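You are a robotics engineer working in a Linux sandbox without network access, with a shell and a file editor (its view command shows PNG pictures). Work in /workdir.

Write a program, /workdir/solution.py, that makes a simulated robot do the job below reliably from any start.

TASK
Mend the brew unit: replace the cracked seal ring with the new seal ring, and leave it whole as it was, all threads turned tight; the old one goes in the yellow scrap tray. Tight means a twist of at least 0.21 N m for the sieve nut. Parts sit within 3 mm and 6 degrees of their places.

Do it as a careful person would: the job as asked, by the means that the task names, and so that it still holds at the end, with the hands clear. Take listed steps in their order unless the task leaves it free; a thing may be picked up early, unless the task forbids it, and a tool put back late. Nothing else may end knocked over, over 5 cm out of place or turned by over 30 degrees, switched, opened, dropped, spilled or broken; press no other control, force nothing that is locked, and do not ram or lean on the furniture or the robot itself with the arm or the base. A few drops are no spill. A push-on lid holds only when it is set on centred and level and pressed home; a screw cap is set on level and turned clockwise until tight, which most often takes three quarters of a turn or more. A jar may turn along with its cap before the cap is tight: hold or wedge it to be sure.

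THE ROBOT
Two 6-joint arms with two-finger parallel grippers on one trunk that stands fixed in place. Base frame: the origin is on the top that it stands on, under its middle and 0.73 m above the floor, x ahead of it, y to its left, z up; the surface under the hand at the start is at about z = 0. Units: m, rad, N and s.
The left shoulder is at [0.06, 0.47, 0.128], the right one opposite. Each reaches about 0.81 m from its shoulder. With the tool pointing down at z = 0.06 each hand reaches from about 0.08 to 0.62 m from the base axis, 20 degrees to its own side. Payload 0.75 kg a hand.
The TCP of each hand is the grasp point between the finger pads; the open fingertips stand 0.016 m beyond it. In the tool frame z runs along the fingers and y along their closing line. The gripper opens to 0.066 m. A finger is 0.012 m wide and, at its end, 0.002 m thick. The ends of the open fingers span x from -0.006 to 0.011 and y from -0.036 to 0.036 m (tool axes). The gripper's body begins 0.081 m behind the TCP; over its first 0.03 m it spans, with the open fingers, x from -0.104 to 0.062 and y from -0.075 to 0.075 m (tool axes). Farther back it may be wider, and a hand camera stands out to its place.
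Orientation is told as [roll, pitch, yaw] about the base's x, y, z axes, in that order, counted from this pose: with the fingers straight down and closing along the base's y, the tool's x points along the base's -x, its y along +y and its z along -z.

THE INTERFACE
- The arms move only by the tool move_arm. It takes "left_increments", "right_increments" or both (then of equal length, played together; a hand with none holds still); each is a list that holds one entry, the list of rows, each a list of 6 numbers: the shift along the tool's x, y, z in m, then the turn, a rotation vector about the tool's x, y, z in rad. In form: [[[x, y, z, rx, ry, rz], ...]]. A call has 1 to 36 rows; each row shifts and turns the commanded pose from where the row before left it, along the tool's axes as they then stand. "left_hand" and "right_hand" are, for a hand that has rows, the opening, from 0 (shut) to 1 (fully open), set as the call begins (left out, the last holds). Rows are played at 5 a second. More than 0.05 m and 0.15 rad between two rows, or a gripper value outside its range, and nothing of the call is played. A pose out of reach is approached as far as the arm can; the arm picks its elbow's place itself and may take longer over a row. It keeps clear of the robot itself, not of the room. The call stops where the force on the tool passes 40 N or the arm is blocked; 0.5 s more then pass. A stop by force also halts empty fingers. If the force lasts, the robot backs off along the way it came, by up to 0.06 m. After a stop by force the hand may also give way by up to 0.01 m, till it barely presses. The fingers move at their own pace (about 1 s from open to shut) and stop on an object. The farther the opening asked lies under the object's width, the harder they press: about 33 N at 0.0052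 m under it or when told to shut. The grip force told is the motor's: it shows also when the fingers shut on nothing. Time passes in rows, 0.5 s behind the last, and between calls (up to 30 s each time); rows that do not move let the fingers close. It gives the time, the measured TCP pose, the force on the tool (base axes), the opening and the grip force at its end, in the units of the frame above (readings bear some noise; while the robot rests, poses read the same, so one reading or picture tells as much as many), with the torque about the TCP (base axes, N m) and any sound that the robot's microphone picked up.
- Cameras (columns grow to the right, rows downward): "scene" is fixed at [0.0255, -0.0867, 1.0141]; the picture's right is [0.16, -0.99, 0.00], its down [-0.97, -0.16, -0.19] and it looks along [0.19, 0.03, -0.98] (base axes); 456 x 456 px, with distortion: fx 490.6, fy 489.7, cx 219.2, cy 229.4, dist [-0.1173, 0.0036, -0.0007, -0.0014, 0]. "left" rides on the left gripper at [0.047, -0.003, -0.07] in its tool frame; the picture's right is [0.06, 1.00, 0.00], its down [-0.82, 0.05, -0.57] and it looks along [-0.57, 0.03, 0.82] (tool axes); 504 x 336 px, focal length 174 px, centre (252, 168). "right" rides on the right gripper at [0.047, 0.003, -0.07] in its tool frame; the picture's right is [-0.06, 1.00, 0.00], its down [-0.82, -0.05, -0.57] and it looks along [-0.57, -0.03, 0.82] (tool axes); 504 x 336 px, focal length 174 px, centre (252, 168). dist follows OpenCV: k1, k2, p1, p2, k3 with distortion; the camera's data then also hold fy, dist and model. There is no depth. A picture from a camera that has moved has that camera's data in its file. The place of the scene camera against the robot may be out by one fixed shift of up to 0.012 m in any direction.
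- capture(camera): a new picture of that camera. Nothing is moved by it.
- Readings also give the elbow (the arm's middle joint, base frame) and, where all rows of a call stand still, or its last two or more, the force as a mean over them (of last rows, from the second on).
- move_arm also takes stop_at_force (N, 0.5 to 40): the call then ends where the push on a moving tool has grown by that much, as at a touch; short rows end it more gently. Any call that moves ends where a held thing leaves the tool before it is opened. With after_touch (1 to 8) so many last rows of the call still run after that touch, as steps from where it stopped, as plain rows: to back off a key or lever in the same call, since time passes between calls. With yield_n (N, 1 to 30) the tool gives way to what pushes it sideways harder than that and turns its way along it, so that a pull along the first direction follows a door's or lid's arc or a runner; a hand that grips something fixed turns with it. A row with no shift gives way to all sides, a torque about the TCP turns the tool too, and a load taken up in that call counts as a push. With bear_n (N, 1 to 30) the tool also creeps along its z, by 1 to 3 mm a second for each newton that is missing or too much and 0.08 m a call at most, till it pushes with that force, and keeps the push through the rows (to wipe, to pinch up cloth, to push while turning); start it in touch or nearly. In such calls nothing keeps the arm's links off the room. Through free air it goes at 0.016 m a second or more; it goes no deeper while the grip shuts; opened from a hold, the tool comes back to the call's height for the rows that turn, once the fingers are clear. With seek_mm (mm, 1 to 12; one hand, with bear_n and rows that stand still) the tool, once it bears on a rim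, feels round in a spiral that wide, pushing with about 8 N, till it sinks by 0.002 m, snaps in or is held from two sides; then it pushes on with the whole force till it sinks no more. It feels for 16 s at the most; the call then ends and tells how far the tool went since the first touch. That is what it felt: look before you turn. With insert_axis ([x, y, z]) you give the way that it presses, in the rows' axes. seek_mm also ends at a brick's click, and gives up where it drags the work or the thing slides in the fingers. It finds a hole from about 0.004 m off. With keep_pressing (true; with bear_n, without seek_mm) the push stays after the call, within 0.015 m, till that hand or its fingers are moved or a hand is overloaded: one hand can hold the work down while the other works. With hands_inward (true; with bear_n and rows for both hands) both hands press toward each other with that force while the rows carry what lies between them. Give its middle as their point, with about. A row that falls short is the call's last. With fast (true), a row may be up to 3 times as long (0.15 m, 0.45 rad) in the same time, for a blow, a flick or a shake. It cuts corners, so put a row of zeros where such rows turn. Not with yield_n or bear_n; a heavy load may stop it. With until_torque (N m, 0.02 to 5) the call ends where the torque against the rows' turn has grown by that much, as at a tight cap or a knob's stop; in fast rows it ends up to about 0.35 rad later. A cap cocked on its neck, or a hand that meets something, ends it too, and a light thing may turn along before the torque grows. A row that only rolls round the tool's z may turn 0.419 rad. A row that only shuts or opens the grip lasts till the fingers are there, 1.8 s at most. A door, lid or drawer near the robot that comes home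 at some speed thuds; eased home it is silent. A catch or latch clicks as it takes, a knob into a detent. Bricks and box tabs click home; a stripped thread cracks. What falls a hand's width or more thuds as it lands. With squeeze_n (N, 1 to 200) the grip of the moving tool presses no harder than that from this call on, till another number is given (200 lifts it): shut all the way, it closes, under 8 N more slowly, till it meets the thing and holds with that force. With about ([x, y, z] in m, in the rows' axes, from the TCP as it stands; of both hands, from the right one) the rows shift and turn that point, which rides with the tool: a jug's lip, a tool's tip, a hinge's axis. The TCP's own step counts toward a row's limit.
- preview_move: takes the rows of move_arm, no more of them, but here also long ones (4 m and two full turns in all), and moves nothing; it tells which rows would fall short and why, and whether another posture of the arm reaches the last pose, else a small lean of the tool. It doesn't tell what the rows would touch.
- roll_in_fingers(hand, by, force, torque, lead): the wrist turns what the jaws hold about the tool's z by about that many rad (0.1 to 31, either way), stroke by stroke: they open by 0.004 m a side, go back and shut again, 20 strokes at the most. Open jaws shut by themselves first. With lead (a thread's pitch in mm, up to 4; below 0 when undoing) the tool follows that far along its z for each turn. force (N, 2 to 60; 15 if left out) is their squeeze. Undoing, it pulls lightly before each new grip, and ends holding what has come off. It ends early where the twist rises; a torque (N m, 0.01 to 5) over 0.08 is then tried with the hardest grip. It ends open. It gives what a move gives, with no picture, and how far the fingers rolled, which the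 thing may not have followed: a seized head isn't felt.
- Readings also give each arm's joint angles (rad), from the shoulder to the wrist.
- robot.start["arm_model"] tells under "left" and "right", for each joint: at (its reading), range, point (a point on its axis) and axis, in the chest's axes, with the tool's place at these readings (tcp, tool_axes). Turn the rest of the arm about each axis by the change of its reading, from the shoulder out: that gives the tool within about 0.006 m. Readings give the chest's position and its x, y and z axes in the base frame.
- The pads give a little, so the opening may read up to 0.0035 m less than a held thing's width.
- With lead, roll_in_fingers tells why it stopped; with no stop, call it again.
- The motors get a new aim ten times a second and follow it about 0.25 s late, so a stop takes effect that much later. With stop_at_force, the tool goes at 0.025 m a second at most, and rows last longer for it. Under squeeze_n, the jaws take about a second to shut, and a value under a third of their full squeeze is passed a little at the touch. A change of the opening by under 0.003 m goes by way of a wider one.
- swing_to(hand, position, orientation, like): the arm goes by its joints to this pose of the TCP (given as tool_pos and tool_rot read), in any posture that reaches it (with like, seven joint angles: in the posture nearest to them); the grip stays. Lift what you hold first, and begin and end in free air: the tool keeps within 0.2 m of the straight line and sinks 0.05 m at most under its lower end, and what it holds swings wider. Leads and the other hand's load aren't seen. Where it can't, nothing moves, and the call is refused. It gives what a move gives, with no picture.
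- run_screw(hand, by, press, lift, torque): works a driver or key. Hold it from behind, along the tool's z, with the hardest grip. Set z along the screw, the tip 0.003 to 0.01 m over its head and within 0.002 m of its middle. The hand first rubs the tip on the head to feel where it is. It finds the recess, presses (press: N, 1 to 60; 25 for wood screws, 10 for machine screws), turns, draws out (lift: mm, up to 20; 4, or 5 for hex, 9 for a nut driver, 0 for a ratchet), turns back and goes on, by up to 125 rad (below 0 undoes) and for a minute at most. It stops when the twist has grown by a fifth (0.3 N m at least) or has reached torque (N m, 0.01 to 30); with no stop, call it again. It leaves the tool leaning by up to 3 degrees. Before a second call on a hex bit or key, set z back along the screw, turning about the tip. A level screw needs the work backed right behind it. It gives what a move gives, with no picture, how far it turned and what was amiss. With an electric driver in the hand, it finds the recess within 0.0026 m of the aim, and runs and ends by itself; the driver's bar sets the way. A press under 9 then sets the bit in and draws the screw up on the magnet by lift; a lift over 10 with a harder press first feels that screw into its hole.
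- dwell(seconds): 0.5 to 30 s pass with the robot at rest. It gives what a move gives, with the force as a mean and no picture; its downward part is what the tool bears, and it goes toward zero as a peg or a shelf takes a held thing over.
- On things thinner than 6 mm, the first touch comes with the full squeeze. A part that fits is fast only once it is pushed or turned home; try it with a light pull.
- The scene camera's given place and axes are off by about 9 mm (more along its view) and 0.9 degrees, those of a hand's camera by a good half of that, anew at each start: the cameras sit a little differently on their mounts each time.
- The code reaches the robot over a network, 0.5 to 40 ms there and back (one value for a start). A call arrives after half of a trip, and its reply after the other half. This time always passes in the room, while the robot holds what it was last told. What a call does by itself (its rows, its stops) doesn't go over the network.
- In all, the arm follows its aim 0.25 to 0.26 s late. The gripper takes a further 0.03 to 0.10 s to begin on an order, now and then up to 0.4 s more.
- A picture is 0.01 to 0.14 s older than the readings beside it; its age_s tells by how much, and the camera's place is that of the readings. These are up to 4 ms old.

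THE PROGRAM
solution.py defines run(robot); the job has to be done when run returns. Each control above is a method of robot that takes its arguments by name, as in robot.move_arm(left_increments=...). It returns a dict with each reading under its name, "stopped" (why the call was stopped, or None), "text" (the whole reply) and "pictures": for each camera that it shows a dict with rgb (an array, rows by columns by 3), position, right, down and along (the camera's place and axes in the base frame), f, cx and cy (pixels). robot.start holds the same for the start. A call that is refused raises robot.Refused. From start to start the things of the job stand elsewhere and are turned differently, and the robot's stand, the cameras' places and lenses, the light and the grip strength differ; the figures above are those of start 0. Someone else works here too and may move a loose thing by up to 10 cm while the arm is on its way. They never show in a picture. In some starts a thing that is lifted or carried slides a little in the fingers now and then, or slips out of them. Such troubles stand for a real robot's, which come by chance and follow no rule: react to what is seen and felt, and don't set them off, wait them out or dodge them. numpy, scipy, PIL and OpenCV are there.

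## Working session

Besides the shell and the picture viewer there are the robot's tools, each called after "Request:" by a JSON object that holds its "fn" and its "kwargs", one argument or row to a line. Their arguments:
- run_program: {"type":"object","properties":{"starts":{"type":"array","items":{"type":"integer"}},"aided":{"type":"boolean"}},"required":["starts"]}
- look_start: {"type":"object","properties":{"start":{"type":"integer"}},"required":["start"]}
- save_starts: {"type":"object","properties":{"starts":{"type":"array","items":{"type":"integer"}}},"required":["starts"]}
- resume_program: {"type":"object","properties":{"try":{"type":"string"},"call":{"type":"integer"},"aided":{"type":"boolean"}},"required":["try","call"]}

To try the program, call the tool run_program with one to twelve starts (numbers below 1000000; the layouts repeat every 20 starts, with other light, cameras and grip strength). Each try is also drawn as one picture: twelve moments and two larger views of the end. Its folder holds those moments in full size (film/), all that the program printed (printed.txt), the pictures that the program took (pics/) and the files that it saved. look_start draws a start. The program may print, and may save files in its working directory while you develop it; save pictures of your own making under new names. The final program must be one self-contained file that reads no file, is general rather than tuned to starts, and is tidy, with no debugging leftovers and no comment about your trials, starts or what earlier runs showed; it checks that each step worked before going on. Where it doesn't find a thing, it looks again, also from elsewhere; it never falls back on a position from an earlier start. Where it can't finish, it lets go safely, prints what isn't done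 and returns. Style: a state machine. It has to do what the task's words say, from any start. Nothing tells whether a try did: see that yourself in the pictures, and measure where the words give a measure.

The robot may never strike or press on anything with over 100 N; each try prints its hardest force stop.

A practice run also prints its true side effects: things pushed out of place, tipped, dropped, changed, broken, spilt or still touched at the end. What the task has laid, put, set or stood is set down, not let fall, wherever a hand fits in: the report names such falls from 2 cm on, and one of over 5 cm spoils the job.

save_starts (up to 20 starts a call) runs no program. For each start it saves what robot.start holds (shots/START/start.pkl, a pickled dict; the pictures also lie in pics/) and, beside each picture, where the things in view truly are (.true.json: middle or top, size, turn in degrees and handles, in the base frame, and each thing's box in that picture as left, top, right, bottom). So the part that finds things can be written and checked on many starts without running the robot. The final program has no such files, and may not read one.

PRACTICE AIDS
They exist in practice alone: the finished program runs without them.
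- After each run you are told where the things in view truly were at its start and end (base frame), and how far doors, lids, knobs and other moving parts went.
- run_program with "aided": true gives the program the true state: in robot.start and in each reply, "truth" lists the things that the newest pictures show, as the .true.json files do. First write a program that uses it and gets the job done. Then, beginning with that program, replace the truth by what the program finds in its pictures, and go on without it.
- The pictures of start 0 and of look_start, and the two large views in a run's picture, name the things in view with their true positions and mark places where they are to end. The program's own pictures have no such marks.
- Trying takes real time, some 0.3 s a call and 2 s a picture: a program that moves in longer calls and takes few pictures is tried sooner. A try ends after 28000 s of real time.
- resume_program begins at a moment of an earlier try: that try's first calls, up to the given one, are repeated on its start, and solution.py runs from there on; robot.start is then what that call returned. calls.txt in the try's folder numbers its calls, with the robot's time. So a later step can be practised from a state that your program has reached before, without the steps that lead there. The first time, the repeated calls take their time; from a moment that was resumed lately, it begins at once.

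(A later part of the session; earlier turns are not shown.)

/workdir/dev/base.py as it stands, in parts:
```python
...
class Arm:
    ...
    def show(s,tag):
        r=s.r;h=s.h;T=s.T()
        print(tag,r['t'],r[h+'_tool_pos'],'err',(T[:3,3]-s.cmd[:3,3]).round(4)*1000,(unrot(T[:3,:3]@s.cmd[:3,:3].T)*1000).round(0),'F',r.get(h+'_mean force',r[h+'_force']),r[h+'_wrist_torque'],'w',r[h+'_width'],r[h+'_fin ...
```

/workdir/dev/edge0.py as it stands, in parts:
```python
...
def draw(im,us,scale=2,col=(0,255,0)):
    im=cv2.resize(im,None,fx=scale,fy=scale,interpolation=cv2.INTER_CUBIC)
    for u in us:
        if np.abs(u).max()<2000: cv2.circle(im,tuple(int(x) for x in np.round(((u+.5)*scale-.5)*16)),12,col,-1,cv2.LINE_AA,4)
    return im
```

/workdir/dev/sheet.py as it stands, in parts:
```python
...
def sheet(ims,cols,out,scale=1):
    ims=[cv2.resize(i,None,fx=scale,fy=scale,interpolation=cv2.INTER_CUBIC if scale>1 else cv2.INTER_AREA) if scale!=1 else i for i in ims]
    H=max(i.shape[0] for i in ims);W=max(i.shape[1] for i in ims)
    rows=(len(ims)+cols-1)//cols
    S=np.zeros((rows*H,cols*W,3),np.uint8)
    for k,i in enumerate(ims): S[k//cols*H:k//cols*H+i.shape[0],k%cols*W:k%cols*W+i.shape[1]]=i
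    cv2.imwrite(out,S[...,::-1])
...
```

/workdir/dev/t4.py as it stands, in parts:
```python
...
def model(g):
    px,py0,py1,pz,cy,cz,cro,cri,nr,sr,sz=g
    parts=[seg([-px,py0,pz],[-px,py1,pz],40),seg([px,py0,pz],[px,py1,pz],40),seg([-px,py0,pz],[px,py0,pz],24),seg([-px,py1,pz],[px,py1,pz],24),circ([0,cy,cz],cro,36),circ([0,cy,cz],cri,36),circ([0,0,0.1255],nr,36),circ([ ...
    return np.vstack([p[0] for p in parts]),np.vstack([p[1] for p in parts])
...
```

```bash
cd /workdir; cat dev/edge0.py dev/sheet.py dev/t2.py dev/t3.py dev/t4.py
```

```text
from base import *
from sheet import sheet,lab
from scipy.optimize import least_squares
F=174.3; C=np.array([251.5,167.5])
def proj(P): return P[...,:2]/P[...,2:]*F+C
def seg(a,b,n):
    a=np.array(a,float);b=np.array(b,float); s=(np.arange(n)+.5)/n
    return a+s[:,None]*(b-a),np.tile((b-a)/np.linalg.norm(b-a),(n,1))
def circ(c,r,n):
    a=np.arange(n)*2*np.pi/n
    return np.array(c)+r*np.c_[np.cos(a),np.sin(a),0*a],np.c_[-np.sin(a),np.cos(a),0*a]
def normals(T,P,t):
    u=proj(app(T,P)); d=proj(app(T,P+t*1e-4))-u; d/=np.linalg.norm(d,axis=1)[:,None]+1e-12
    return u,np.c_[-d[:,1],d[:,0]]
def search(img,u,n,R,sig=None):
    s=np.arange(-R-1,R+1.01,0.25)
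    xy=(u[:,None]+s[None,:,None]*n[:,None]).astype(np.float32)
    pr=cv2.remap(img,xy[...,0],xy[...,1],cv2.INTER_CUBIC,borderMode=cv2.BORDER_REPLICATE)
    g=np.linalg.norm(pr[:,4:]-pr[:,:-4],axis=2); s=s[2:-2]
    pk=(g[:,1:-1]>=g[:,:-2])&(g[:,1:-1]>g[:,2:])
    sc=g[:,1:-1]*pk*np.exp(-0.5*(s[1:-1]/(sig or R))**2)
    k=sc.argmax(1)+1; i=np.arange(len(u))
    a,b,c=g[i,k-1],g[i,k],g[i,k+1]
    off=s[k]+0.25*0.5*(a-c)/np.minimum(a-2*b+c,-1e-6)
    ok=(sc.max(1)>6)&(u[:,0]>3)&(u[:,0]<500)&(u[:,1]>3)&(u[:,1]<332)
    return u+off[:,None]*n,ok
def tw(x): return pose(x[:3],rot(x[3:6]))
def draw(im,us,scale=2,col=(0,255,0)):
    im=cv2.resize(im,None,fx=scale,fy=scale,interpolation=cv2.INTER_CUBIC)
    for u in us:
        if np.abs(u).max()<2000: cv2.circle(im,tuple(int(x) for x in np.round(((u+.5)*scale-.5)*16)),12,col,-1,cv2.LINE_AA,4)
    return im
import sys,pickle,cv2,numpy as np
def sheet(ims,cols,out,scale=1):
    ims=[cv2.resize(i,None,fx=scale,fy=scale,interpolation=cv2.INTER_CUBIC if scale>1 else cv2.INTER_AREA) if scale!=1 else i for i in ims]
    H=max(i.shape[0] for i in ims);W=max(i.shape[1] for i in ims)
    rows=(len(ims)+cols-1)//cols
    S=np.zeros((rows*H,cols*W,3),np.uint8)
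    for k,i in enumerate(ims): S[k//cols*H:k//cols*H+i.shape[0],k%cols*W:k%cols*W+i.shape[1]]=i
    cv2.imwrite(out,S[...,::-1])
def lab(im,t):
    im=np.ascontiguousarray(im).copy(); cv2.putText(im,t,(3,im.shape[0]-5),0,0.45,(0,0,0),3); cv2.putText(im,t,(3,im.shape[0]-5),0,0.45,(0,255,0),1); return im
if __name__=='__main__':
    st,log=pickle.load(open(sys.argv[1]+'/log.pkl','rb'))
    idx=eval(sys.argv[2]) if len(sys.argv)>2 and sys.argv[2] else range(len(log))
    sheet([lab(log[i]['pic']['rgb'],f"{i} {log[i]['tag']}") for i in idx if i<len(log)],int(sys.argv[3]) if len(sys.argv)>3 else 4,'/workdir/v/s.png',float(sys.argv[4]) if len(sys.argv)>4 else 1)
from edge0 import *
names=['px','py0','py1','pz','cy','cz','cro','cri','nr','sr','sz']
g0=np.array([0.06,-0.158,0.066,0.003,-0.091,0.07,0.026,0.0215,0.014,0.0243,0.11])
def model(g):
    px,py0,py1,pz,cy,cz,cro,cri,nr,sr,sz=g
    parts=[seg([-px,py0,pz],[-px,py1,pz],40),seg([px,py0,pz],[px,py1,pz],40),seg([-px,py0,pz],[px,py0,pz],24),seg([-px,py1,pz],[px,py1,pz],24),circ([0,cy,cz],cro,36),circ([0,cy,cz],cri,36),circ([0,0,0.1255],nr,36),circ([0,0,sz],sr,36)]
    return np.vstack([p[0] for p in parts]),np.vstack([p[1] for p in parts])
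P,t=model(g0)
views=[]
for s in (0,3,8,16):
    st,log=pickle.load(open(f'/workdir/runs/004_start{s}/log.pkl','rb'))
    n=np.array([t_ for t_ in st['truth'] if t_['name']=='sieve nut'][0]['centre']); n[2]=0
    mx=np.max([l['pic']['rgb'].max(2) for l in log[5:]],0); fm=cv2.dilate((mx<90).astype(np.uint8),np.ones((9,9)))
    for i in range(5,24):
        if i in (13,14,15,16,17): continue
        l=log[i]; img=l['pic']['rgb'].astype(np.float32)
        img=np.sqrt(img/255)*255
        T=inv(campose(l['pic']))@pose(n)
        b=cv2.GaussianBlur(img,(0,0),1.5); gx=cv2.Sobel(b,-1,1,0)/8; gy=cv2.Sobel(b,-1,0,1)/8
        def score(T):
            u,nn=normals(T,P,t); ui=np.clip(np.round(u).astype(int),0,[503,335])
            return (np.minimum(np.linalg.norm(gx[ui[:,1],ui[:,0]]*nn[:,:1]+gy[ui[:,1],ui[:,0]]*nn[:,1:],axis=1),15)*(1-fm[ui[:,1],ui[:,0]])).mean()
        rng=np.random.default_rng(0)
        cands=[tw(np.r_[rng.normal(0,.006,3),rng.normal(0,.035,3)])@T for k in range(3000)]
        sc=[score(c) for c in cands]; best=[]
        for k in np.argsort(sc)[-6:]:
            Tc=cands[k]
            for R in (6,4,3,2,2):
                u,nn=normals(Tc,P,t); v,ok=search(img,u,nn,R); ui=np.clip(np.round(u).astype(int),0,[503,335]); ok&=fm[ui[:,1],ui[:,0]]==0
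                r=least_squares(lambda x:((proj(app(tw(x)@Tc,P[ok]))-v[ok])*nn[ok]).sum(1),np.zeros(6),loss='cauchy',f_scale=R/4,x_scale=.01,max_nfev=10)
                Tc=tw(r.x)@Tc
            best.append(((np.abs(r.fun)<.7).sum(),k,Tc))
        views.append(dict(s=s,i=i,T=max(best)[2],img=img,fm=fm,l=l,n=n))
g=g0.copy()
for it in range(16):
    H=np.zeros((len(g),len(g)));bb=np.zeros(len(g)); P,t=model(g); dP=[(model(g+1e-5*e)[0]) for e in np.eye(len(g))]; keep=[]; allr=[]
    for V in views:
        T=V['T'];u,nn=normals(T,P,t); v,ok=search(V['img'],u,nn,2); ui=np.clip(np.round(u).astype(int),0,[503,335]); ok&=V['fm'][ui[:,1],ui[:,0]]==0
        r=((v-u)*nn).sum(1); w=ok/(1+(r/(.8 if it<10 else .4))**2)**2; allr+=list(r[ok])
        A=np.array([((proj(app(tw(1e-5*e)@T,P))-u)*nn).sum(1)/1e-5 for e in np.eye(6)]).T
        B=np.array([((proj(app(T,p))-u)*nn).sum(1)/1e-5 for p in dP]).T
        Ai=np.linalg.inv(A.T@(A*w[:,None])); AB=A.T@(B*w[:,None]); ar=A.T@(w*r)
        H+=B.T@(B*w[:,None])-AB.T@Ai@AB; bb+=B.T@(w*r)-AB.T@Ai@ar; keep.append((Ai,AB,ar))
    H[3,3]+=1e14
    dg=np.linalg.solve(H,bb); g+=dg
    for V,(Ai,AB,ar) in zip(views,keep): V['T']=tw(Ai@(ar-AB@dg))@V['T']
    print(dict(zip(names,(g*1000).round(2).tolist())),np.median(np.abs(allr)))
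P,t=model(g)
for V in views:
    Tw=pose(V['n'])@inv(V['T']); Tr=campose(V['l']['pic'])
    print(V['s'],V['i'],np.array(V['l']['r']['left_tool_pos']),np.array(V['l']['r']['left_tool_rot']),((Tw[:3,3]-Tr[:3,3])*1000).round(1),np.degrees(unrot(Tw[:3,:3]@Tr[:3,:3].T)).round(2))
sheet([lab(draw(V['l']['pic']['rgb'],proj(app(V['T'],P)),1)[:250,50:450],f"{V['s']} {V['i']}") for V in views[:40]],5,'/workdir/v/s.png')
pickle.dump([(V['s'],V['i'],V['T'],V['n']) for V in views],open('/workdir/dev/views.pkl','wb'))
from edge0 import *
import itertools
names=['xa','xb','za','zb','x3','ya1','x1','y1','y3','gap']
g0=np.array([0.007,-0.004,0.016,0.016,-0.008,0.001,0.014,0.02,0,0])
def model(g,w):
    xa,xb,za,zb,x3,ya1,x1,y1,y3,gap=g; parts=[]
    for s in (-1,1):
        y=w/2+gap
        pp=[seg([xa,s*y,za],[xb,s*y,zb],12),seg([xb,s*y,zb],[x3,s*(y+y3),-0.04],24),seg([x1,s*(y+y1),-0.02],[xa,s*(y+ya1),za],24)]
        parts+=[(a,b*s) for a,b in pp]
    return np.vstack([p[0] for p in parts]),np.vstack([p[1] for p in parts])
M=pickle.load(open('/workdir/dev/M.pkl','rb'))
cams=[]
pre=lambda im:np.sqrt(im.astype(np.float32)/255)*255
for i in range(80):
    d=pickle.load(open(f'/workdir/shots/{i}/start.pkl','rb'))
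    for h in M:
        v=[(pre(d['pictures'][h]['rgb']),d[h+'_width'])]
        if i in (0,3,8,16):
            st,log=pickle.load(open(f'/workdir/runs/004_start{i}/log.pkl','rb'))
            v+=[(pre(l['pic']['rgb']),l['r'][h+'_width']) for l in log[:6] if l['h']==h]
        cams.append(dict(i=i,h=h,v=v,x=np.zeros(6),rgb=d['pictures'][h]['rgb']))
def Tof(c,x): return inv(pose(M[c['h']][:3,3]+x[:3],rot(x[3:])@M[c['h']][:3,:3]))
def coarse(c,g):
    img,w=c['v'][0]; P,t=model(g,w)
    b=cv2.GaussianBlur(img.max(2),(0,0),2); gx=cv2.Sobel(b,-1,1,0)/8; gy=cv2.Sobel(b,-1,0,1)/8
    D=np.array(list(itertools.product(*[np.arange(-.012,.0121,.001)]*3)))
    T=Tof(c,np.zeros(6)); u,nn=normals(T,P,t)
    U=np.clip(np.round(proj(app(T,P)[None]-(D@T[:3,:3].T)[:,None])).astype(int),0,[503,335])
    sc=np.clip(gx[U[...,1],U[...,0]]*nn[:,0]+gy[U[...,1],U[...,0]]*nn[:,1],-10,10).mean(1)
    c['x']=np.r_[D[np.abs(sc).argmax()],0,0,0]; c['sc']=sc[np.abs(sc).argmax()]
g=g0.copy(); sig=np.array([.003]*3+[.006]*3)
for it in range(24):
    if it in (0,8): 
        for c in cams: coarse(c,g)
    H=np.eye(len(g))/.01**2;bb=(g0-g)/.01**2; keep=[]; allr=[]
    for c in cams:
        A=[];B=[];r=[];w=[]
        for img,wd in c['v']:
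            P,t=model(g,wd); T=Tof(c,c['x']);u,nn=normals(T,P,t); v,ok=search(img,u,nn,6 if it<12 else 2)
            r_=((v-u)*nn).sum(1); r.append(r_); w.append(ok/(1+(r_/(3 if it<12 else .6))**2)**2*(5 if len(c['v'])>1 else 1)); allr+=list(r_[ok])
            A.append(np.array([((proj(app(Tof(c,c['x']+1e-5*e),P))-u)*nn).sum(1)/1e-5 for e in np.eye(6)]).T)
            B.append(np.array([((proj(app(T,model(g+1e-5*e,wd)[0]))-u)*nn).sum(1)/1e-5 for e in np.eye(len(g))]).T)
        A=np.vstack(A);B=np.vstack(B);r=np.hstack(r);w=np.hstack(w); c['res']=np.median(np.abs(r))
        Ai=np.linalg.inv(A.T@(A*w[:,None])+np.diag(1/sig**2)); AB=A.T@(B*w[:,None]); ar=A.T@(w*r)-c['x']/sig**2
        H+=B.T@(B*w[:,None])-AB.T@Ai@AB; bb+=B.T@(w*r)-AB.T@Ai@ar; keep.append((Ai,AB,ar))
    dg=np.linalg.solve(H,bb); g+=dg
    for c,(Ai,AB,ar) in zip(cams,keep): c['x']+=Ai@(ar-AB@dg)
    print(dict(zip(names,(g*1000).round(2).tolist())),np.median(np.abs(allr)))
print(np.sqrt(np.diag(np.linalg.inv(H)))*1000)
for h in M:
    X=np.array([c['x'] for c in cams if c['h']==h])*1000; print(h,X.mean(0),X.std(0),np.abs(X).max(0))
print(np.sort([c['res'] for c in cams])[-10:],np.sort([c['sc'] for c in cams])[[0,1,-2,-1]])
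pickle.dump({(c['i'],c['h']):inv(Tof(c,c['x'])) for c in cams},open('/workdir/dev/mounts.pkl','wb'))
sheet([draw(c['rgb'],proj(app(Tof(c,c['x']),model(g,.066)[0])),2) for c in cams[:4]],2,'/workdir/v/s.png')
from edge0 import *
views=pickle.load(open('/workdir/dev/views.pkl','rb')); mounts=pickle.load(open('/workdir/dev/mounts.pkl','rb'))
for s in (0,3,8,16):
    st,log=pickle.load(open(f'/workdir/runs/004_start{s}/log.pkl','rb')); kin=Kin(st,'left')
    V=[v for v in views if v[0]==s and v[1] not in (18,19)]
    Q=[kin.ik(tool(log[i]['r']['left_tool_pos'],log[i]['r']['left_tool_rot']),np.array(log[i]['r']['left_joint angles'])[J]) for _,i,T,n in V]
    Q2=[np.array(log[i]['r']['left_joint angles'])[J] for _,i,T,n in V]
    print('q diff',np.abs(np.array(Q)-Q2).max(0))
    def res(x):
        out=[]
        for (_,i,T,n),q in zip(V,Q):
            T=T.copy(); T[:3,3]*=1+x[6]
            Tt=pose(n+x[7:10])@inv(T)@inv(mounts[s,'left'])@pose(np.r_[x[10:12],0]); Tm=kin.fk(q+x[:6])
            out.append(np.r_[(Tt[:3,3]-Tm[:3,3])*1000,np.degrees(unrot(Tt[:3,:3]@Tm[:3,:3].T))*3])
        return np.array(out)
    for pr in (1e5,100):
        r=least_squares(lambda x:np.r_[res(x).ravel(),x[7:10]*pr],np.zeros(12),loss='soft_l1',x_scale=.01)
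        print(s,np.degrees(r.x[:6]).round(2),r.x[6:],res(r.x).std(0))
    print(res(r.x).round(1))
# backlash
g=np.array([60.74,-153.53,69.93,3,-89.91,68.75,25.71,21.25,14.31,24.99,109.62])/1000
def model(g):
    px,py0,py1,pz,cy,cz,cro,cri,nr,sr,sz=g
    parts=[seg([-px,py0,pz],[-px,py1,pz],40),seg([px,py0,pz],[px,py1,pz],40),seg([-px,py0,pz],[px,py0,pz],24),seg([-px,py1,pz],[px,py1,pz],24),circ([0,cy,cz],cro,36),circ([0,cy,cz],cri,36),circ([0,0,0.1255],nr,36),circ([0,0,sz],sr,36)]
    return np.vstack([p[0] for p in parts]),np.vstack([p[1] for p in parts])
P,t=model(g)
st,log=pickle.load(open(f'/workdir/runs/003_start0/log.pkl','rb')); kin=Kin(st,'left'); n=np.array([.26,.09,0])
for tag,rows,r,p in log[2:]:
    Tc=campose(p); Tc=pose(Tc[:3,3]+[.007,.001,-.003],rot(np.radians([3.3,-1.9,-1]))@Tc[:3,:3]); Tc=inv(Tc)@pose(n); img=np.sqrt(p['rgb'].astype(np.float32)/255)*255
    for R in (3,2,2):
        u,nn=normals(Tc,P,t); v,ok=search(img,u,nn,R)
        x=least_squares(lambda x:((proj(app(tw(x)@Tc,P[ok]))-v[ok])*nn[ok]).sum(1),np.zeros(6),loss='cauchy',f_scale=R/5,x_scale=.01,max_nfev=10).x; Tc=tw(x)@Tc
    Tt=pose(n)@inv(Tc)@inv(mounts[0,'left']); Tr=tool(r['left_tool_pos'],r['left_tool_rot'])
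    print(tag,(Tt[:3,3]*1000).round(1),((Tt[:3,3]-Tr[:3,3])*1000).round(1),np.degrees(unrot(Tt[:3,:3]@Tr[:3,:3].T)).round(2),((inv(Tr)@campose(p))[:3,3]*1000).round(1))
```

View /workdir/start0/pics/000_scene.png

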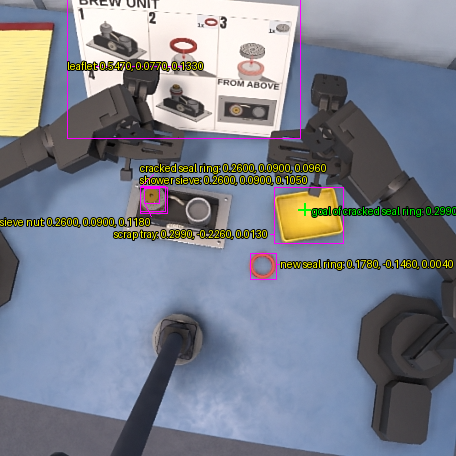

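```bash
cd /workdir; python3 dev/sheet.py runs/004_start0 "[5,6,8,10,12,13,14,15,16,17,18,22]" 3 1; ls start0/pics; cat start0/pics/000_scene.json; python3 -c "
import json;print(json.dumps(json.load(open('shots/0/pics/000_scene.true.json')))[:2500])"
```

```text
000_left.json
000_left.png
000_right.json
000_right.png
000_scene.json
000_scene.png
{"position": [0.0255, -0.0867, 1.0141], "right": [0.1601, -0.9871, 0.0], "down": [-0.9685, -0.157, -0.1931], "along": [0.1906, 0.0309, -0.9812], "f": 490.6, "cx": 219.2, "cy": 229.4, "fy": 489.7, "dist": [-0.1173, 0.0036, -0.0007, -0.0014, 0], "model": "radial", "age_s": 0.051}{"time_s": 0.0, "things": [{"name": "new seal ring", "centre": [0.178, -0.146, 0.004], "size": [0.054, 0.054, 0.008], "yaw": 31.0, "tilt": 0, "foot_top_z": [0.0, 0.008], "box": [250, 253, 276, 279]}, {"name": "shower sieve", "centre": [0.26, 0.09, 0.105], "size": [0.049, 0.047, 0.01], "yaw": -90.0, "tilt": 0, "foot_top_z": [0.1, 0.11], "box": [140, 186, 165, 211]}, {"name": "sieve nut", "centre": [0.26, 0.09, 0.118], "size": [0.028, 0.027, 0.016], "yaw": -90.0, "tilt": 0, "foot_top_z": [0.11, 0.126], "box": [144, 188, 159, 203]}, {"name": "cracked seal ring", "centre": [0.26, 0.09, 0.096], "size": [0.054, 0.054, 0.008], "yaw": -90.0, "tilt": 0, "foot_top_z": [0.092, 0.1], "box": [140, 187, 167, 213]}, {"name": "yellow scrap tray", "top": [0.299, -0.226, 0.004], "size": [0.124, 0.094], "yaw": -71.0}, {"name": "scrap tray", "centre": [0.299, -0.226, 0.013], "size": [0.13, 0.1, 0.025], "yaw": -71.0, "tilt": 0, "foot_top_z": [0.0, 0.025], "box": [274, 187, 343, 243]}, {"name": "leaflet", "centre": [0.547, 0.077, 0.133], "size": [0.42, 0.193, 0.265], "yaw": -86.0, "tilt": 0, "foot_top_z": [0.0, 0.265], "box": [67, -11, 300, 138]}]}
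```

View /workdir/v/s.png

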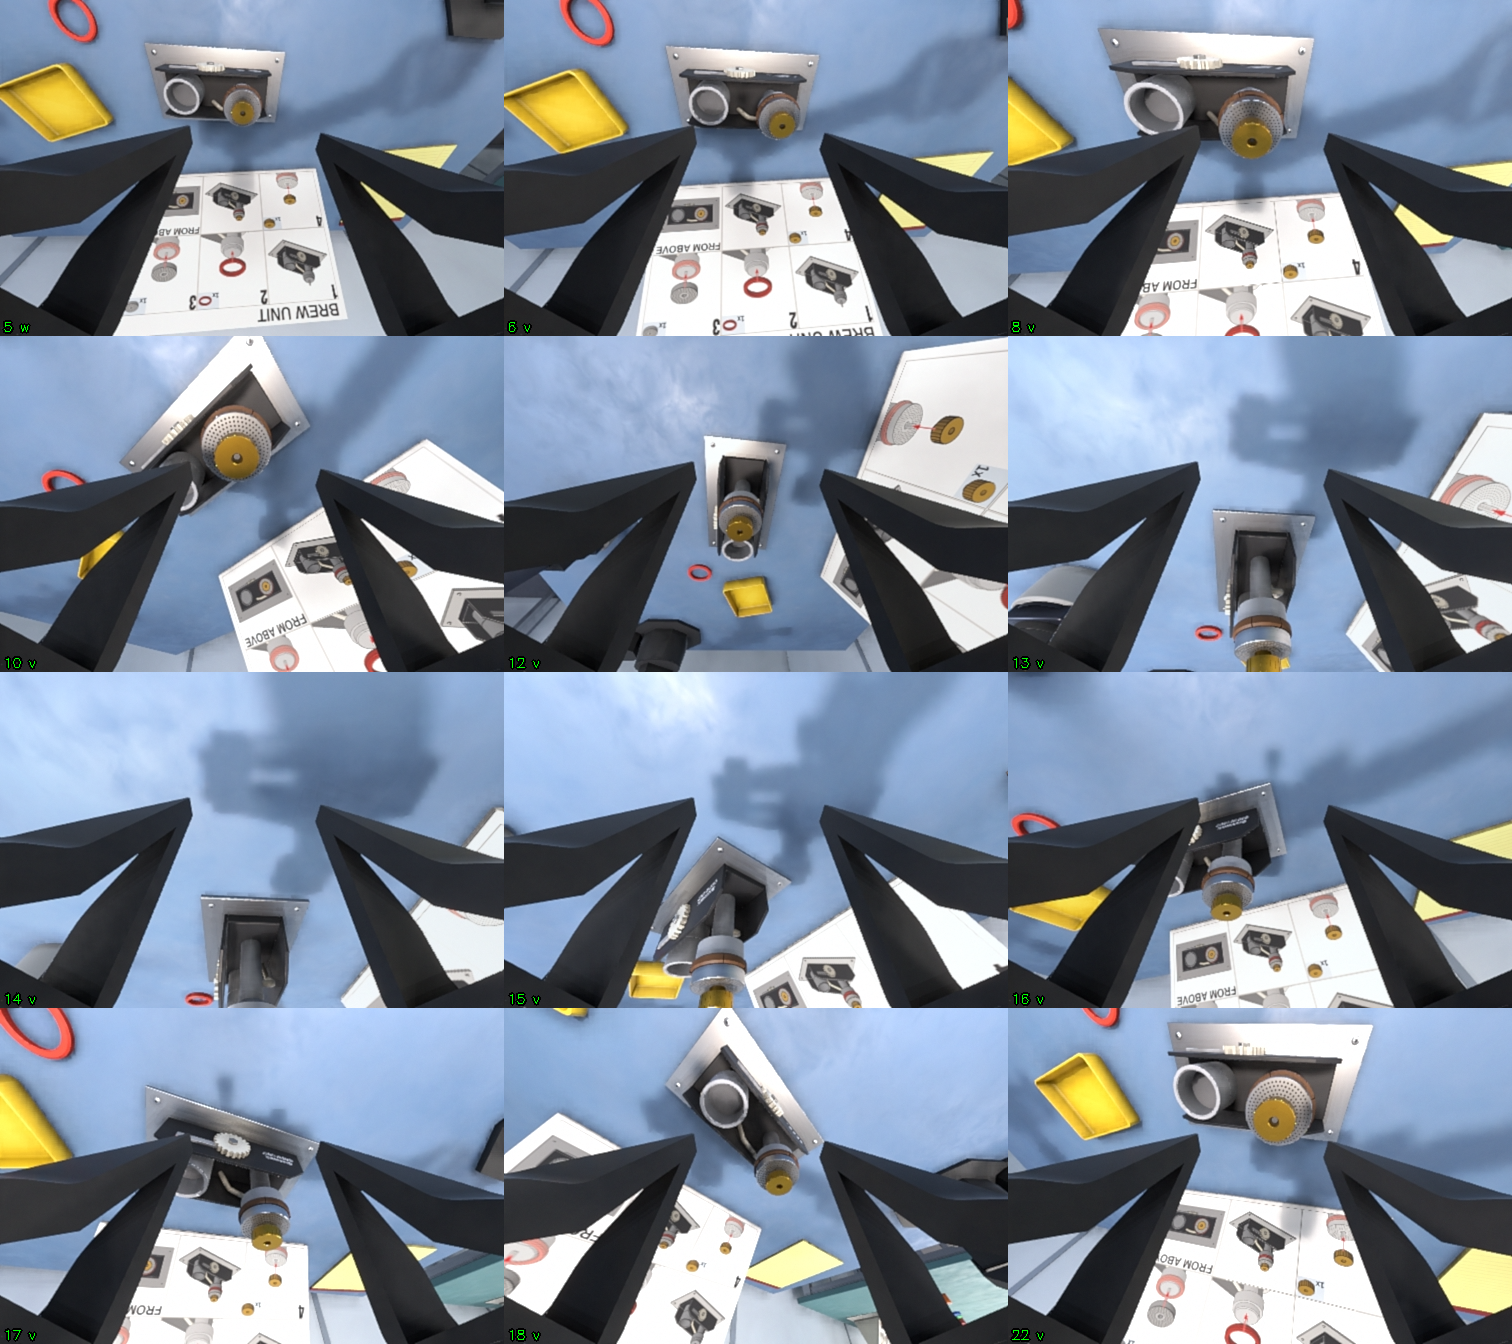

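```bash
cd /workdir; cat runs/008_start0/printed.txt; cat runs/008_start42/printed.txt | head -12; python3 -c "
import pickle
d=pickle.load(open('shots/0/start.pkl','rb'));print(d['arm_model']);print(d['text'])"
```

```text
left 0.2 0.04 4 d [ 1.5 -9.4  4.8  5.1  4.8  1.8] b [ 1.2 -2.9 -1.3  2.1  0.1  3.5] tau [-0.04 -0.37 -3.23 -0.14 -2.28 -0.02] [-0.15  0.44  0.05  0.   -0.16  0.01]
left 0.2 0.02 1 d [  1.9 -10.    4.9   2.9   4.6   3.8] b [-0.9 -2.   6.6  1.6 -7.3  1.3] tau [-0.11 -0.36 -3.17 -0.18 -2.26 -0.03] [-0.08  0.32 -0.08 -0.03 -0.22 -0.01]
left 0.2 0.02 6 d [ 2.7 -9.3  5.2  3.4  4.2  2. ] b [-0.8 -1.4 -3.7  1.9  3.4 -0.9] tau [-0.1  -0.43 -3.02 -0.18 -2.1  -0.02] [-0.09  0.38  0.06 -0.   -0.16  0.02]
left 0.1 0.04 4 d [ 2.9 -7.8  7.9  4.2  4.   3.1] b [ 1.9  4.5 -4.9  7.5  6.4 -1.4] tau [-0.01 -0.46 -2.46 -0.18 -1.51 -0.07] [-0.07  0.16  0.13 -0.04 -0.08 -0.01]
left 0.1 0.02 1 d [ 4.1 -6.   6.7  3.   3.2  6.3] b [-4.2  6.7 -7.1  6.5  7.  -6.4] tau [-0.01 -0.44 -2.55 -0.19 -1.59 -0.07] [-0.03  0.18  0.01  0.02 -0.15  0.01]
left 0.1 0.02 6 d [ 1.9 -3.3  4.5  2.3  3.4  1.8] b [ 1.4  5.5 -3.1  6.   5.7 -0.5] tau [-0.1  -0.43 -2.48 -0.21 -1.56 -0.05] [ 0.    0.14 -0.24  0.01 -0.28  0.  ]
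right 0.2 0.04 4 d [ 0.9 -9.7  8.6  2.9  2.2 -0.1] b [-0.1 -3.6 -1.9  5.   2.3 -3.6] tau [-0.04 -0.4  -3.05 -0.09 -2.22 -0.01] [-0.06  0.32 -0.09  0.06 -0.2   0.01]
right 0.2 0.02 1 d [ -0.3 -10.5   5.7   4.1   7.4   1. ] b [ -1.  -11.2   4.    6.7   0.6  -1.5] tau [-0.01 -0.36 -3.02 -0.09 -2.21 -0.01] [-0.03  0.28 -0.16  0.02 -0.27  0.  ]
right 0.2 0.02 6 d [  3.7 -10.    5.6   3.3   5.8   1.1] b [-2.4 -3.4 -1.9  4.6  1.3 -3.2] tau [-0.11 -0.23 -2.86 -0.12 -2.14 -0.01] [-0.12  0.29 -0.16 -0.04 -0.27 -0.  ]
right 0.1 0.04 4 d [ 2.6 -5.4  5.9  4.1  5.3  3.7] b [ 1.2 -0.4  3.   9.2 -2.  -2.4] tau [-0.04 -0.42 -2.47 -0.17 -1.61 -0.06] [-0.07  0.15  0.03 -0.01 -0.13  0.01]
right 0.1 0.02 1 d [ 1.1 -6.8  4.4  4.8  8.9  0.4] b [ 3.7  1.5  2.9  7.7 -2.8  1.6] tau [-0.05 -0.46 -2.53 -0.16 -1.63 -0.04] [-0.01  0.14  0.   -0.01 -0.13 -0.01]
right 0.1 0.02 6 d [ 1.5 -6.9  7.8  3.1  3.2 -1. ] b [-3.6 -1.5  0.3  8.7  2.9 -7.9] tau [ 0.   -0.42 -2.35 -0.14 -1.53 -0.06] [ 0.01  0.13 -0.17  0.02 -0.23 -0.  ]
left 0.2 0.04 4 d [-0.3 -9.9  5.9  5.1  5.8  1. ] b [-0.6 -4.1  0.1  4.  -0.1 -2. ] tau [-0.05 -0.37 -3.15 -0.14 -2.23 -0.  ] [-0.15  0.42  0.02  0.   -0.15  0.  ]
left 0.2 0.02 1 d [-0.  -9.7  6.2  3.7  4.5  2.3] b [-3.5 -5.8  2.1  5.2 -2.2 -4.8] tau [ 0.   -0.38 -3.11 -0.13 -2.18 -0.03] [-0.09  0.35 -0.14 -0.01 -0.25  0.02]
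left 0.2 0.02 6 d [ 2.  -9.2  5.   2.9  5.2  0.6] b [-1.6 -6.2  2.6  6.  -1.1 -4.3] tau [-0.06 -0.36 -3.18 -0.15 -2.21 -0.03] [-0.    0.32 -0.09  0.03 -0.24  0.01]
left 0.1 0.04 4 d [ 2.4 -4.8  4.5  1.5  6.6  2.2] b [-2.   0.2 -1.9 10.4  4.4 -7.9] tau [-0.05 -0.49 -2.48 -0.21 -1.49 -0.05] [-0.06  0.14  0.02 -0.   -0.06 -0.01]
left 0.1 0.02 1 d [ 1.1 -6.1  6.7  4.1  3.2 -1.4] b [ 1.5 -0.7 -1.5  7.6  4.8 -3.4] tau [-0.02 -0.5  -2.66 -0.2  -1.66 -0.07] [-0.02  0.18  0.06 -0.   -0.11  0.  ]
left 0.1 0.02 6 d [-0.1 -5.6  7.3  4.5  3.   0.5] b [-1.4 -2.5  0.7 10.5  1.6 -8.3] tau [-0.06 -0.44 -2.46 -0.21 -1.52 -0.04] [-0.07  0.14  0.05 -0.06 -0.1  -0.01]
right 0.2 0.04 4 d [  0.1 -10.3   7.7   4.7   3.8   0.4] b [-2.3 -2.5 -0.4  5.5 -2.  -5.3] tau [-0.08 -0.39 -3.28 -0.16 -2.39 -0.01] [-0.14  0.38 -0.07 -0.03 -0.25 -0.01]
right 0.2 0.02 1 d [ 1.6 -9.4  6.3  2.5  6.3  1.4] b [-0.2 -2.2 -1.4  4.7  0.7 -0.6] tau [-0.01 -0.43 -3.2  -0.08 -2.33  0.  ] [-0.11  0.38  0.   -0.03 -0.19  0.02]
right 0.2 0.02 6 d [  2.8 -10.4   5.8   2.5   5.4   1.7] b [-1.3 -2.4 -1.4  4.1 -0.1 -3. ] tau [-0.1  -0.29 -3.14 -0.15 -2.31 -0.01] [-0.04  0.37 -0.07  0.01 -0.2   0.01]
right 0.1 0.04 4 d [ 1.8 -5.9  6.4  5.7  5.9 -0.1] b [-2.1  1.9 -1.6  8.7  3.7 -6. ] tau [-0.05 -0.51 -2.7  -0.21 -1.77 -0.07] [-0.05  0.17 -0.01  0.01 -0.16  0.01]
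right 0.1 0.02 1 d [ 1.3 -5.3  6.8  4.2  5.8 -0.7] b [-2.2 -0.5 -0.3  8.9  3.4 -7.1] tau [-0.09 -0.48 -2.61 -0.2  -1.65 -0.03] [-0.01  0.14 -0.08  0.02 -0.25  0.  ]
right 0.1 0.02 6 d [ 2.9 -5.   6.1  3.7  3.9  0.5] b [-2.2  2.  -1.9  9.1  1.4 -4.7] tau [-0.05 -0.5  -2.71 -0.17 -1.7  -0.04] [ 0.03  0.17  0.05  0.08 -0.16  0.  ]
{'left': {'at': [1.05558, 0.30508, 0.0, 1.00007, 0.00262, 1.85179, 1.04964], 'range': [[-3.05433, 3.05433], [-1.81514, 1.22173], [0.0, 0.0], [0.03491, 3.10669], [-3.05433, 3.05433], [-1.8326, 2.19911], [-3.05433, 3.05433]], 'point': [[0.06, 0.47, -0.048], [0.06, 0.47, 0.0], [0.06, 0.47, 0.0], [0.1324, 0.3422, 0.2683], [0.2275, 0.1742, 0.3208], [0.2751, 0.0903, 0.347], [0.274, 0.0915, 0.2423]], 'axis': [[0.0, 0.0, -1.0], [0.8701, 0.4928, 0.0], [0.0, 0.0, 0.0], [0.8701, 0.4928, 0.0], [-0.4755, 0.8396, -0.2625], [0.8705, 0.4922, -0.0025], [0.0097, -0.0121, 0.9999]], 'slides': [False, False, False, False, False, False, False], 'tcp': [0.2732, 0.0927, 0.1473], 'tool_axes': [[-0.9999, 0.0057, 0.009], [0.0059, 0.9999, 0.0121], [-0.009, 0.0121, -0.9999]]}, 'right': {'at': [0.86848, 0.06912, 0.0, 1.32558, 0.00175, 1.75999, 0.86272], 'range': [[-3.05433, 3.05433], [-1.81514, 1.22173], [0.0, 0.0], [0.03491, 3.10669], [-3.05433, 3.05433], [-1.8326, 2.19911], [-3.05433, 3.05433]], 'point': [[0.06, -0.47, -0.048], [0.06, -0.47, 0.0], [0.06, -0.47, 0.0], [0.1118, -0.4088, 0.2952], [0.239, -0.2585, 0.3302], [0.3026, -0.1834, 0.3478], [0.3016, -0.1843, 0.243]], 'axis': [[0.0, 0.0, 1.0], [-0.7633, 0.646, 0.0], [0.0, 0.0, 0.0], [-0.7633, 0.646, 0.0], [0.636, 0.7515, 0.1752], [-0.7635, 0.6458, 0.0017], [-0.0098, -0.009, -0.9999]], 'slides': [False, False, False, False, False, False, False], 'tcp': [0.3007, -0.1852, 0.148], 'tool_axes': [[-0.9999, -0.0052, 0.009], [-0.0053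, 0.9999, -0.0089], [-0.009, -0.009, -0.9999]]}}
t: 0.0
left_tool_pos: [0.2732, 0.0928, 0.2753]
left_tool_rot: [0.012, 0.009, -0.005]
left_force: [0.9, -1.7, -0.1]
left_wrist_torque: [-0.03, -0.01, -0.01]
left_width: 0.0661
left_finger_force: 0.1
left_joint angles: [1.056, 0.305, 0.0, 1.0, 0.002, 1.852, 1.049]
left_elbow: [0.134, 0.3434, 0.3942]
right_tool_pos: [0.3009, -0.1852, 0.2759]
right_tool_rot: [-0.009, 0.009, 0.005]
right_force: [0.2, -0.3, 0.1]
right_wrist_torque: [-0.03, -0.01, 0.01]
right_width: 0.066
right_finger_force: 0.0
right_joint angles: [0.869, 0.07, 0.0, 1.325, 0.002, 1.759, 0.862]
right_elbow: [0.1105, -0.4098, 0.424]
chest position: [-0.0002, -0.0, 0.128]
chest axes: [[1.0, 0.0, 0.0], [0.0, 1.0, 0.0], [0.0, 0.0, 1.0]]
```

```bash
mkdir -p /workdir/src; cd /workdir; cat > src/a_geom.py <<'EOF'
"""Replace the seal ring of the brew unit.

The left hand takes the stack apart and builds it up again; the right hand serves the
scrap tray and fetches what the left cannot reach. The arms' readings are off, so every
grasp and every fit is guided by edges measured in the hand cameras.
"""
import itertools

import cv2
import numpy as np
from scipy.optimize import least_squares
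from scipy.spatial.transform import Rotation


# ---------------------------------------------------------------- geometry

UP = np.array([0.0, 0.0, 1.0])
FINGERS_DOWN = np.diag([-1.0, 1.0, -1.0])


def rot(vector):
    return cv2.Rodrigues(np.asarray(vector, float))[0]


def unrot(matrix):
    return Rotation.from_matrix(matrix).as_rotvec()


def pose(position=(0, 0, 0), axes=np.eye(3)):
    frame = np.eye(4)
    frame[:3, :3] = axes
    frame[:3, 3] = position
    return frame


def twist(x):
    return pose(x[:3], rot(x[3:6]))


def untwist(frame):
    return np.r_[frame[:3, 3], unrot(frame[:3, :3])]


def inv(frame):
    return pose(-frame[:3, :3].T @ frame[:3, 3], frame[:3, :3].T)


def apply(frame, points):
    return np.asarray(points) @ frame[:3, :3].T + frame[:3, 3]


def gap(frame, goal):
    """Shift and turn, in base axes, that lead from one pose to another."""
    return np.r_[goal[:3, 3] - frame[:3, 3], unrot(goal[:3, :3] @ frame[:3, :3].T)]


def pointing_down(position, yaw):
    return pose(position, rot(UP * yaw) @ FINGERS_DOWN)


def yaw_of(tool):
    return np.arctan2(-tool[0, 1], tool[1, 1])


def raised(frame, height):
    return pose(UP * height) @ frame


def at_height(frame, z):
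    return raised(frame, z - frame[2, 3])


def norm(vectors):
    return np.linalg.norm(vectors, axis=-1)


def wrap(angle):
    return (angle + np.pi) % (2 * np.pi) - np.pi


class Chain:
    """Kinematics of one arm."""

    JOINTS = [0, 1, 3, 4, 5, 6]

    def __init__(self, model, chest):
        self.at, self.limits, self.points, self.axes = (
            np.array(model[key], float)[self.JOINTS] for key in ("at", "range", "point", "axis"))
        self.axes /= norm(self.axes)[:, None]
        self.points += chest
        left, _, right = np.linalg.svd(np.array(model["tool_axes"]).T)
        self.tool = pose(np.add(model["tcp"], chest), left @ right)
        self.shoulder = self.points[1]

    def links(self, q):
        """The tool's pose, and each joint's axis and a point on it."""
        frame, axes, points = np.eye(4), [], []
        for axis, point, turn in zip(self.axes, self.points, q - self.at):
            axes.append(frame[:3, :3] @ axis)
            points.append(apply(frame, point))
            turned = rot(axis * turn)
            frame = frame @ pose(point - turned @ point, turned)
        return frame @ self.tool, np.array(axes), np.array(points)

    def forward(self, q):
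        return self.links(q)[0]

    def solve(self, goal, q):
        """Joint angles near q that reach the goal, or None."""
        for _ in range(30):
            tool, axes, points = self.links(q)
            error = gap(tool, goal)
            if np.abs(error).max() < 1e-5:
                return q
            jac = np.vstack([np.cross(axes, tool[:3, 3] - points).T, axes.T])
            step = jac.T @ np.linalg.solve(jac @ jac.T + 1e-5 * np.eye(6), error)
            q = np.clip(q + step * min(1.0, 0.4 / np.abs(step).max()), *self.limits.T)
        return None
EOF
cat > src/b_edges.py <<'EOF'


# ---------------------------------------------------------------- edges in pictures

def segment(start, end, count):
    """Points on a straight edge: rows of position and tangent."""
    start, end = np.array(start, float), np.array(end, float)
    along = (np.arange(count)[:, None] + 0.5) / count
    return np.c_[start + along * (end - start), np.tile((end - start) / norm(end - start), (count, 1))]


def circle(radius, z, count=48, centre=(0.0, 0.0)):
    angle = np.arange(count) * 2 * np.pi / count
    cos, sin = np.cos(angle), np.sin(angle)
    return np.c_[centre[0] + radius * cos, centre[1] + radius * sin, z + 0 * cos, -sin, cos, 0 * cos]


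def finger_corners(width, side):
    """One finger's outline in tool axes: back of the upper edge, the tip's corners, back of the lower edge."""
    corners = np.array([[0.0154, 0.0179, -0.02], [0.008, 0.0018, 0.0169], [0.008, 0.0, 0.0169],
                        [-0.00175, 0.0, 0.0169], [-0.02265, 0.0059, -0.04]])
    return (corners + [0, width / 2, 0]) * [1, side, 1]


def finger_edges(width):
    edges = []
    for side in (-1, 1):
        a, b, c, d, e = finger_corners(width, side)
        edges.append(np.vstack([segment(a, b, 24), segment(c, d, 12), segment(d, e, 24)]) * [1, 1, 1, side, side, side])
    return np.vstack(edges)


class Picture:
    """A picture with its lens, and the pixels that the fingers leave free."""

    def __init__(self, data):
        self.rgb = np.asarray(data["rgb"])
        self.tones = np.sqrt(self.rgb.astype(np.float32) * 255)
        self.focal = np.array([data["f"], data.get("fy", data["f"])])
        self.centre = np.array([data["cx"], data["cy"]]) - 0.5
        self.radial = (data.get("dist") or [0.0, 0.0])[:2]
        left, _, right = np.linalg.svd(np.array([data["right"], data["down"], data["along"]]).T)
        self.camera = pose(data["position"], left @ right)
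        self.free = np.zeros(self.rgb.shape[:2], np.uint8)
        self.free[3:-3, 3:-3] = 1

    def pixels(self, points):
        """Where points, given in the camera's axes, show."""
        flat = points[..., :2] / np.maximum(points[..., 2:], 1e-3)
        r2 = np.minimum((flat ** 2).sum(-1, keepdims=True), 1.0)
        return flat * (1 + self.radial[0] * r2 + self.radial[1] * r2 ** 2) * self.focal + self.centre

    def sample(self, layer, pixels):
        at = np.clip(np.round(pixels), 0, np.array(layer.shape[1::-1]) - 1).astype(int)
        return layer[at[..., 1], at[..., 0]]

    def hide(self, outline):
        polygon = np.round(np.clip(outline, -2e4, 2e4)).astype(np.int32)
        cv2.fillPoly(self.free, [polygon], 0)
        cv2.polylines(self.free, [polygon], True, 0, 6)

    def hide_fingers(self, mount, width):
        for side in (-1, 1):
            a, b, c, d, e = self.pixels(apply(inv(mount), finger_corners(width, side)))
            self.hide(np.array([b + 20 * (a - b), b, c, d, d + 20 * (e - d)]))

    def trace(self, frame, edges):
        """Pixels and normals of edge points whose frame is given in the camera's axes."""
        at = self.pixels(apply(frame, edges[:, :3]))
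        along = self.pixels(apply(frame, edges[:, :3] + 1e-4 * edges[:, 3:])) - at
        along /= norm(along)[:, None] + 1e-12
        return at, np.c_[-along[:, 1], along[:, 0]]

    def slopes(self, blur):
        soft = cv2.GaussianBlur(self.tones, (0, 0), blur)
        return np.stack([cv2.Sobel(soft, -1, 1, 0), cv2.Sobel(soft, -1, 0, 1)], -1) / 8

    def nearest_edges(self, at, normals, reach):
        """How far along each normal the nearest clear edge lies, and whether there is one."""
        steps = np.arange(-reach - 1, reach + 1.01, 0.25)
        grid = (at[:, None] + steps[:, None] * normals[:, None]).astype(np.float32)
        profile = cv2.remap(self.tones, grid[..., 0], grid[..., 1], cv2.INTER_CUBIC, borderMode=cv2.BORDER_REPLICATE)
        change = norm(profile[:, 4:] - profile[:, :-4])
        before, here, after, steps = change[:, :-2], change[:, 1:-1], change[:, 2:], steps[3:-3]
        score = here * (here >= before) * (here > after) * np.exp(-0.5 * (steps / reach) ** 2)
        best = np.arange(len(at)), score.argmax(1)
        bend = np.minimum(before[best] - 2 * here[best] + after[best], -1e-6)
        return steps[best[1]] + 0.125 * (before[best] - after[best]) / bend, score[best] > 6

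    def fit(self, edges_from, frame_of, spread, reaches=(4, 3, 2, 2), start=None):
        """Move a thing until its edges lie on the picture's.

        frame_of(x) gives its frame in the camera's axes, spread is how far x may be from zero,
        and edges_from(eye) gives the edges that show from a place in the thing's own frame.
        """
        x = np.zeros(len(spread)) if start is None else np.array(start, float)
        prior = np.diag(1 / np.square(spread))
        for reach in reaches:
            edges = edges_from(inv(frame_of(x))[:3, 3])
            at, normals = self.trace(frame_of(x), edges)
            shown = self.sample(self.free, at) > 0
            if shown.sum() < 12:
                return Fit(frame_of(x), x, prior, 0, 0.0)
            points, at, normals = edges[shown, :3], at[shown], normals[shown]
            offsets, found = self.nearest_edges(at, normals, reach)
            jac = np.array([((self.pixels(apply(frame_of(x + 1e-5 * step), points)) - at) * normals).sum(1)
                            for step in np.eye(len(x))]).T / 1e-5
            left = offsets
            for scale in (0.8, 0.5, 0.35, 0.3):
                weight = 4 * found / (1 + (left / (scale * reach)) ** 2) ** 2
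                info = jac.T @ (jac * weight[:, None]) + prior
                step = np.linalg.solve(info, jac.T @ (weight * offsets) - prior @ x)
                left = offsets - jac @ step
            x = x + step
        hits = found & (np.abs(left) < 0.7)
        return Fit(frame_of(x), x, info, int(hits.sum()), hits.mean())


class Fit:
    """A fitted frame, in the camera's axes, with how many and what share of its edge points were met."""

    def __init__(self, frame, x, info, hits, share):
        self.frame, self.x, self.info, self.hits, self.share = frame, x, info, hits, share


def find_mount(picture, given, width):
    """The hand camera's true place in tool axes, from where the dark fingers show."""
    edges = finger_edges(width)
    _, normals = picture.trace(inv(given), edges)
    shifts = np.array(list(itertools.product(np.arange(-0.018, 0.0181, 0.0015), repeat=3)))
    at = picture.pixels(apply(inv(given), edges[None, :, :3] - shifts[:, None]))
    slope = (picture.sample(picture.slopes(2.5).mean(2), at) * normals).sum(-1)
    score = np.abs(np.clip(slope, -8, 8).mean(1))
    fits = [picture.fit(lambda eye: edges, lambda x: inv(pose(given[:3, 3] + x[:3], rot(x[3:]) @ given[:3, :3])),
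                        [0.005] * 3 + [0.004] * 3, (6, 4, 3, 2, 2), np.r_[shifts[k], 0, 0, 0])
            for k in np.argsort(-score)[:4]]
    best = max(fits, key=lambda fit: fit.hits)
    return inv(best.frame) if best.share > 0.6 else None
EOF
cat > dev/build.py <<'EOF'
import glob
src=''.join(open(f).read() for f in sorted(glob.glob('/workdir/src/*.py')))
open('/workdir/dev/sol.py','w').write(src)
EOF
python3 dev/build.py; cat > dev/t6.py <<'EOF'
from sol import *
import pickle,time
mounts=pickle.load(open('/workdir/dev/mounts.pkl','rb'))
E=[];t=time.time()
for i in range(80):
    d=pickle.load(open(f'/workdir/shots/{i}/start.pkl','rb'))
    for h in ('left','right'):
        p=Picture(d['pictures'][h]); T=pose(d[h+'_tool_pos'],Rotation.from_euler('xyz',d[h+'_tool_rot']).as_matrix()@FINGERS_DOWN)
        m=find_mount(p,inv(T)@p.camera,d[h+'_width'])
        if m is None: print(i,h,'none'); continue
        E.append(untwist(m@inv(mounts[i,h]))*1000)
E=np.array(E);print(E.mean(0),E.std(0),np.abs(E).max(0),time.time()-t, p.focal,p.centre)
EOF
cd dev; python3 t6.py
```

```text
[ 0.05240156 -0.01586214 -0.03719903 -0.00520245  0.04532599 -0.10883878] [0.17696468 0.18679043 0.60528204 1.29280184 1.16331302 1.39425591] [ 2.14554475  2.33769695  7.54107444  3.81062727  3.91096528 12.40732133] 34.60576009750366 [174.3 174.3] [251.5 167.5]
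```

```bash
cd /workdir/dev; cat > t6.py <<'EOF'
from sol import *
import pickle,time
from edge0 import draw,sheet
np.set_printoptions(precision=2,suppress=True)
mounts=pickle.load(open('/workdir/dev/mounts.pkl','rb'))
E=[];t=time.time();ims=[]
for i in range(80):
    d=pickle.load(open(f'/workdir/shots/{i}/start.pkl','rb'))
    for h in ('left','right'):
        p=Picture(d['pictures'][h]); T=pose(d[h+'_tool_pos'],Rotation.from_euler('xyz',d[h+'_tool_rot']).as_matrix()@FINGERS_DOWN)
        m=find_mount(p,inv(T)@p.camera,d[h+'_width'])
        e=untwist(m@inv(mounts[i,h]))*1000
        if np.abs(e[:3]).max()>.5:
            print(i,h,e,(m-inv(T)@p.camera)[:3,3]*1000)
            for mm in (m,mounts[i,h]): ims.append(draw(p.rgb,p.trace(inv(mm),finger_edges(.066))[0],1))
sheet(ims,2,'/workdir/v/s.png')
EOF
python3 t6.py
```

```text
18 left [ -2.15  -2.34   7.54  -1.87   3.91 -12.41] [-12.2   -4.55  18.13]
```

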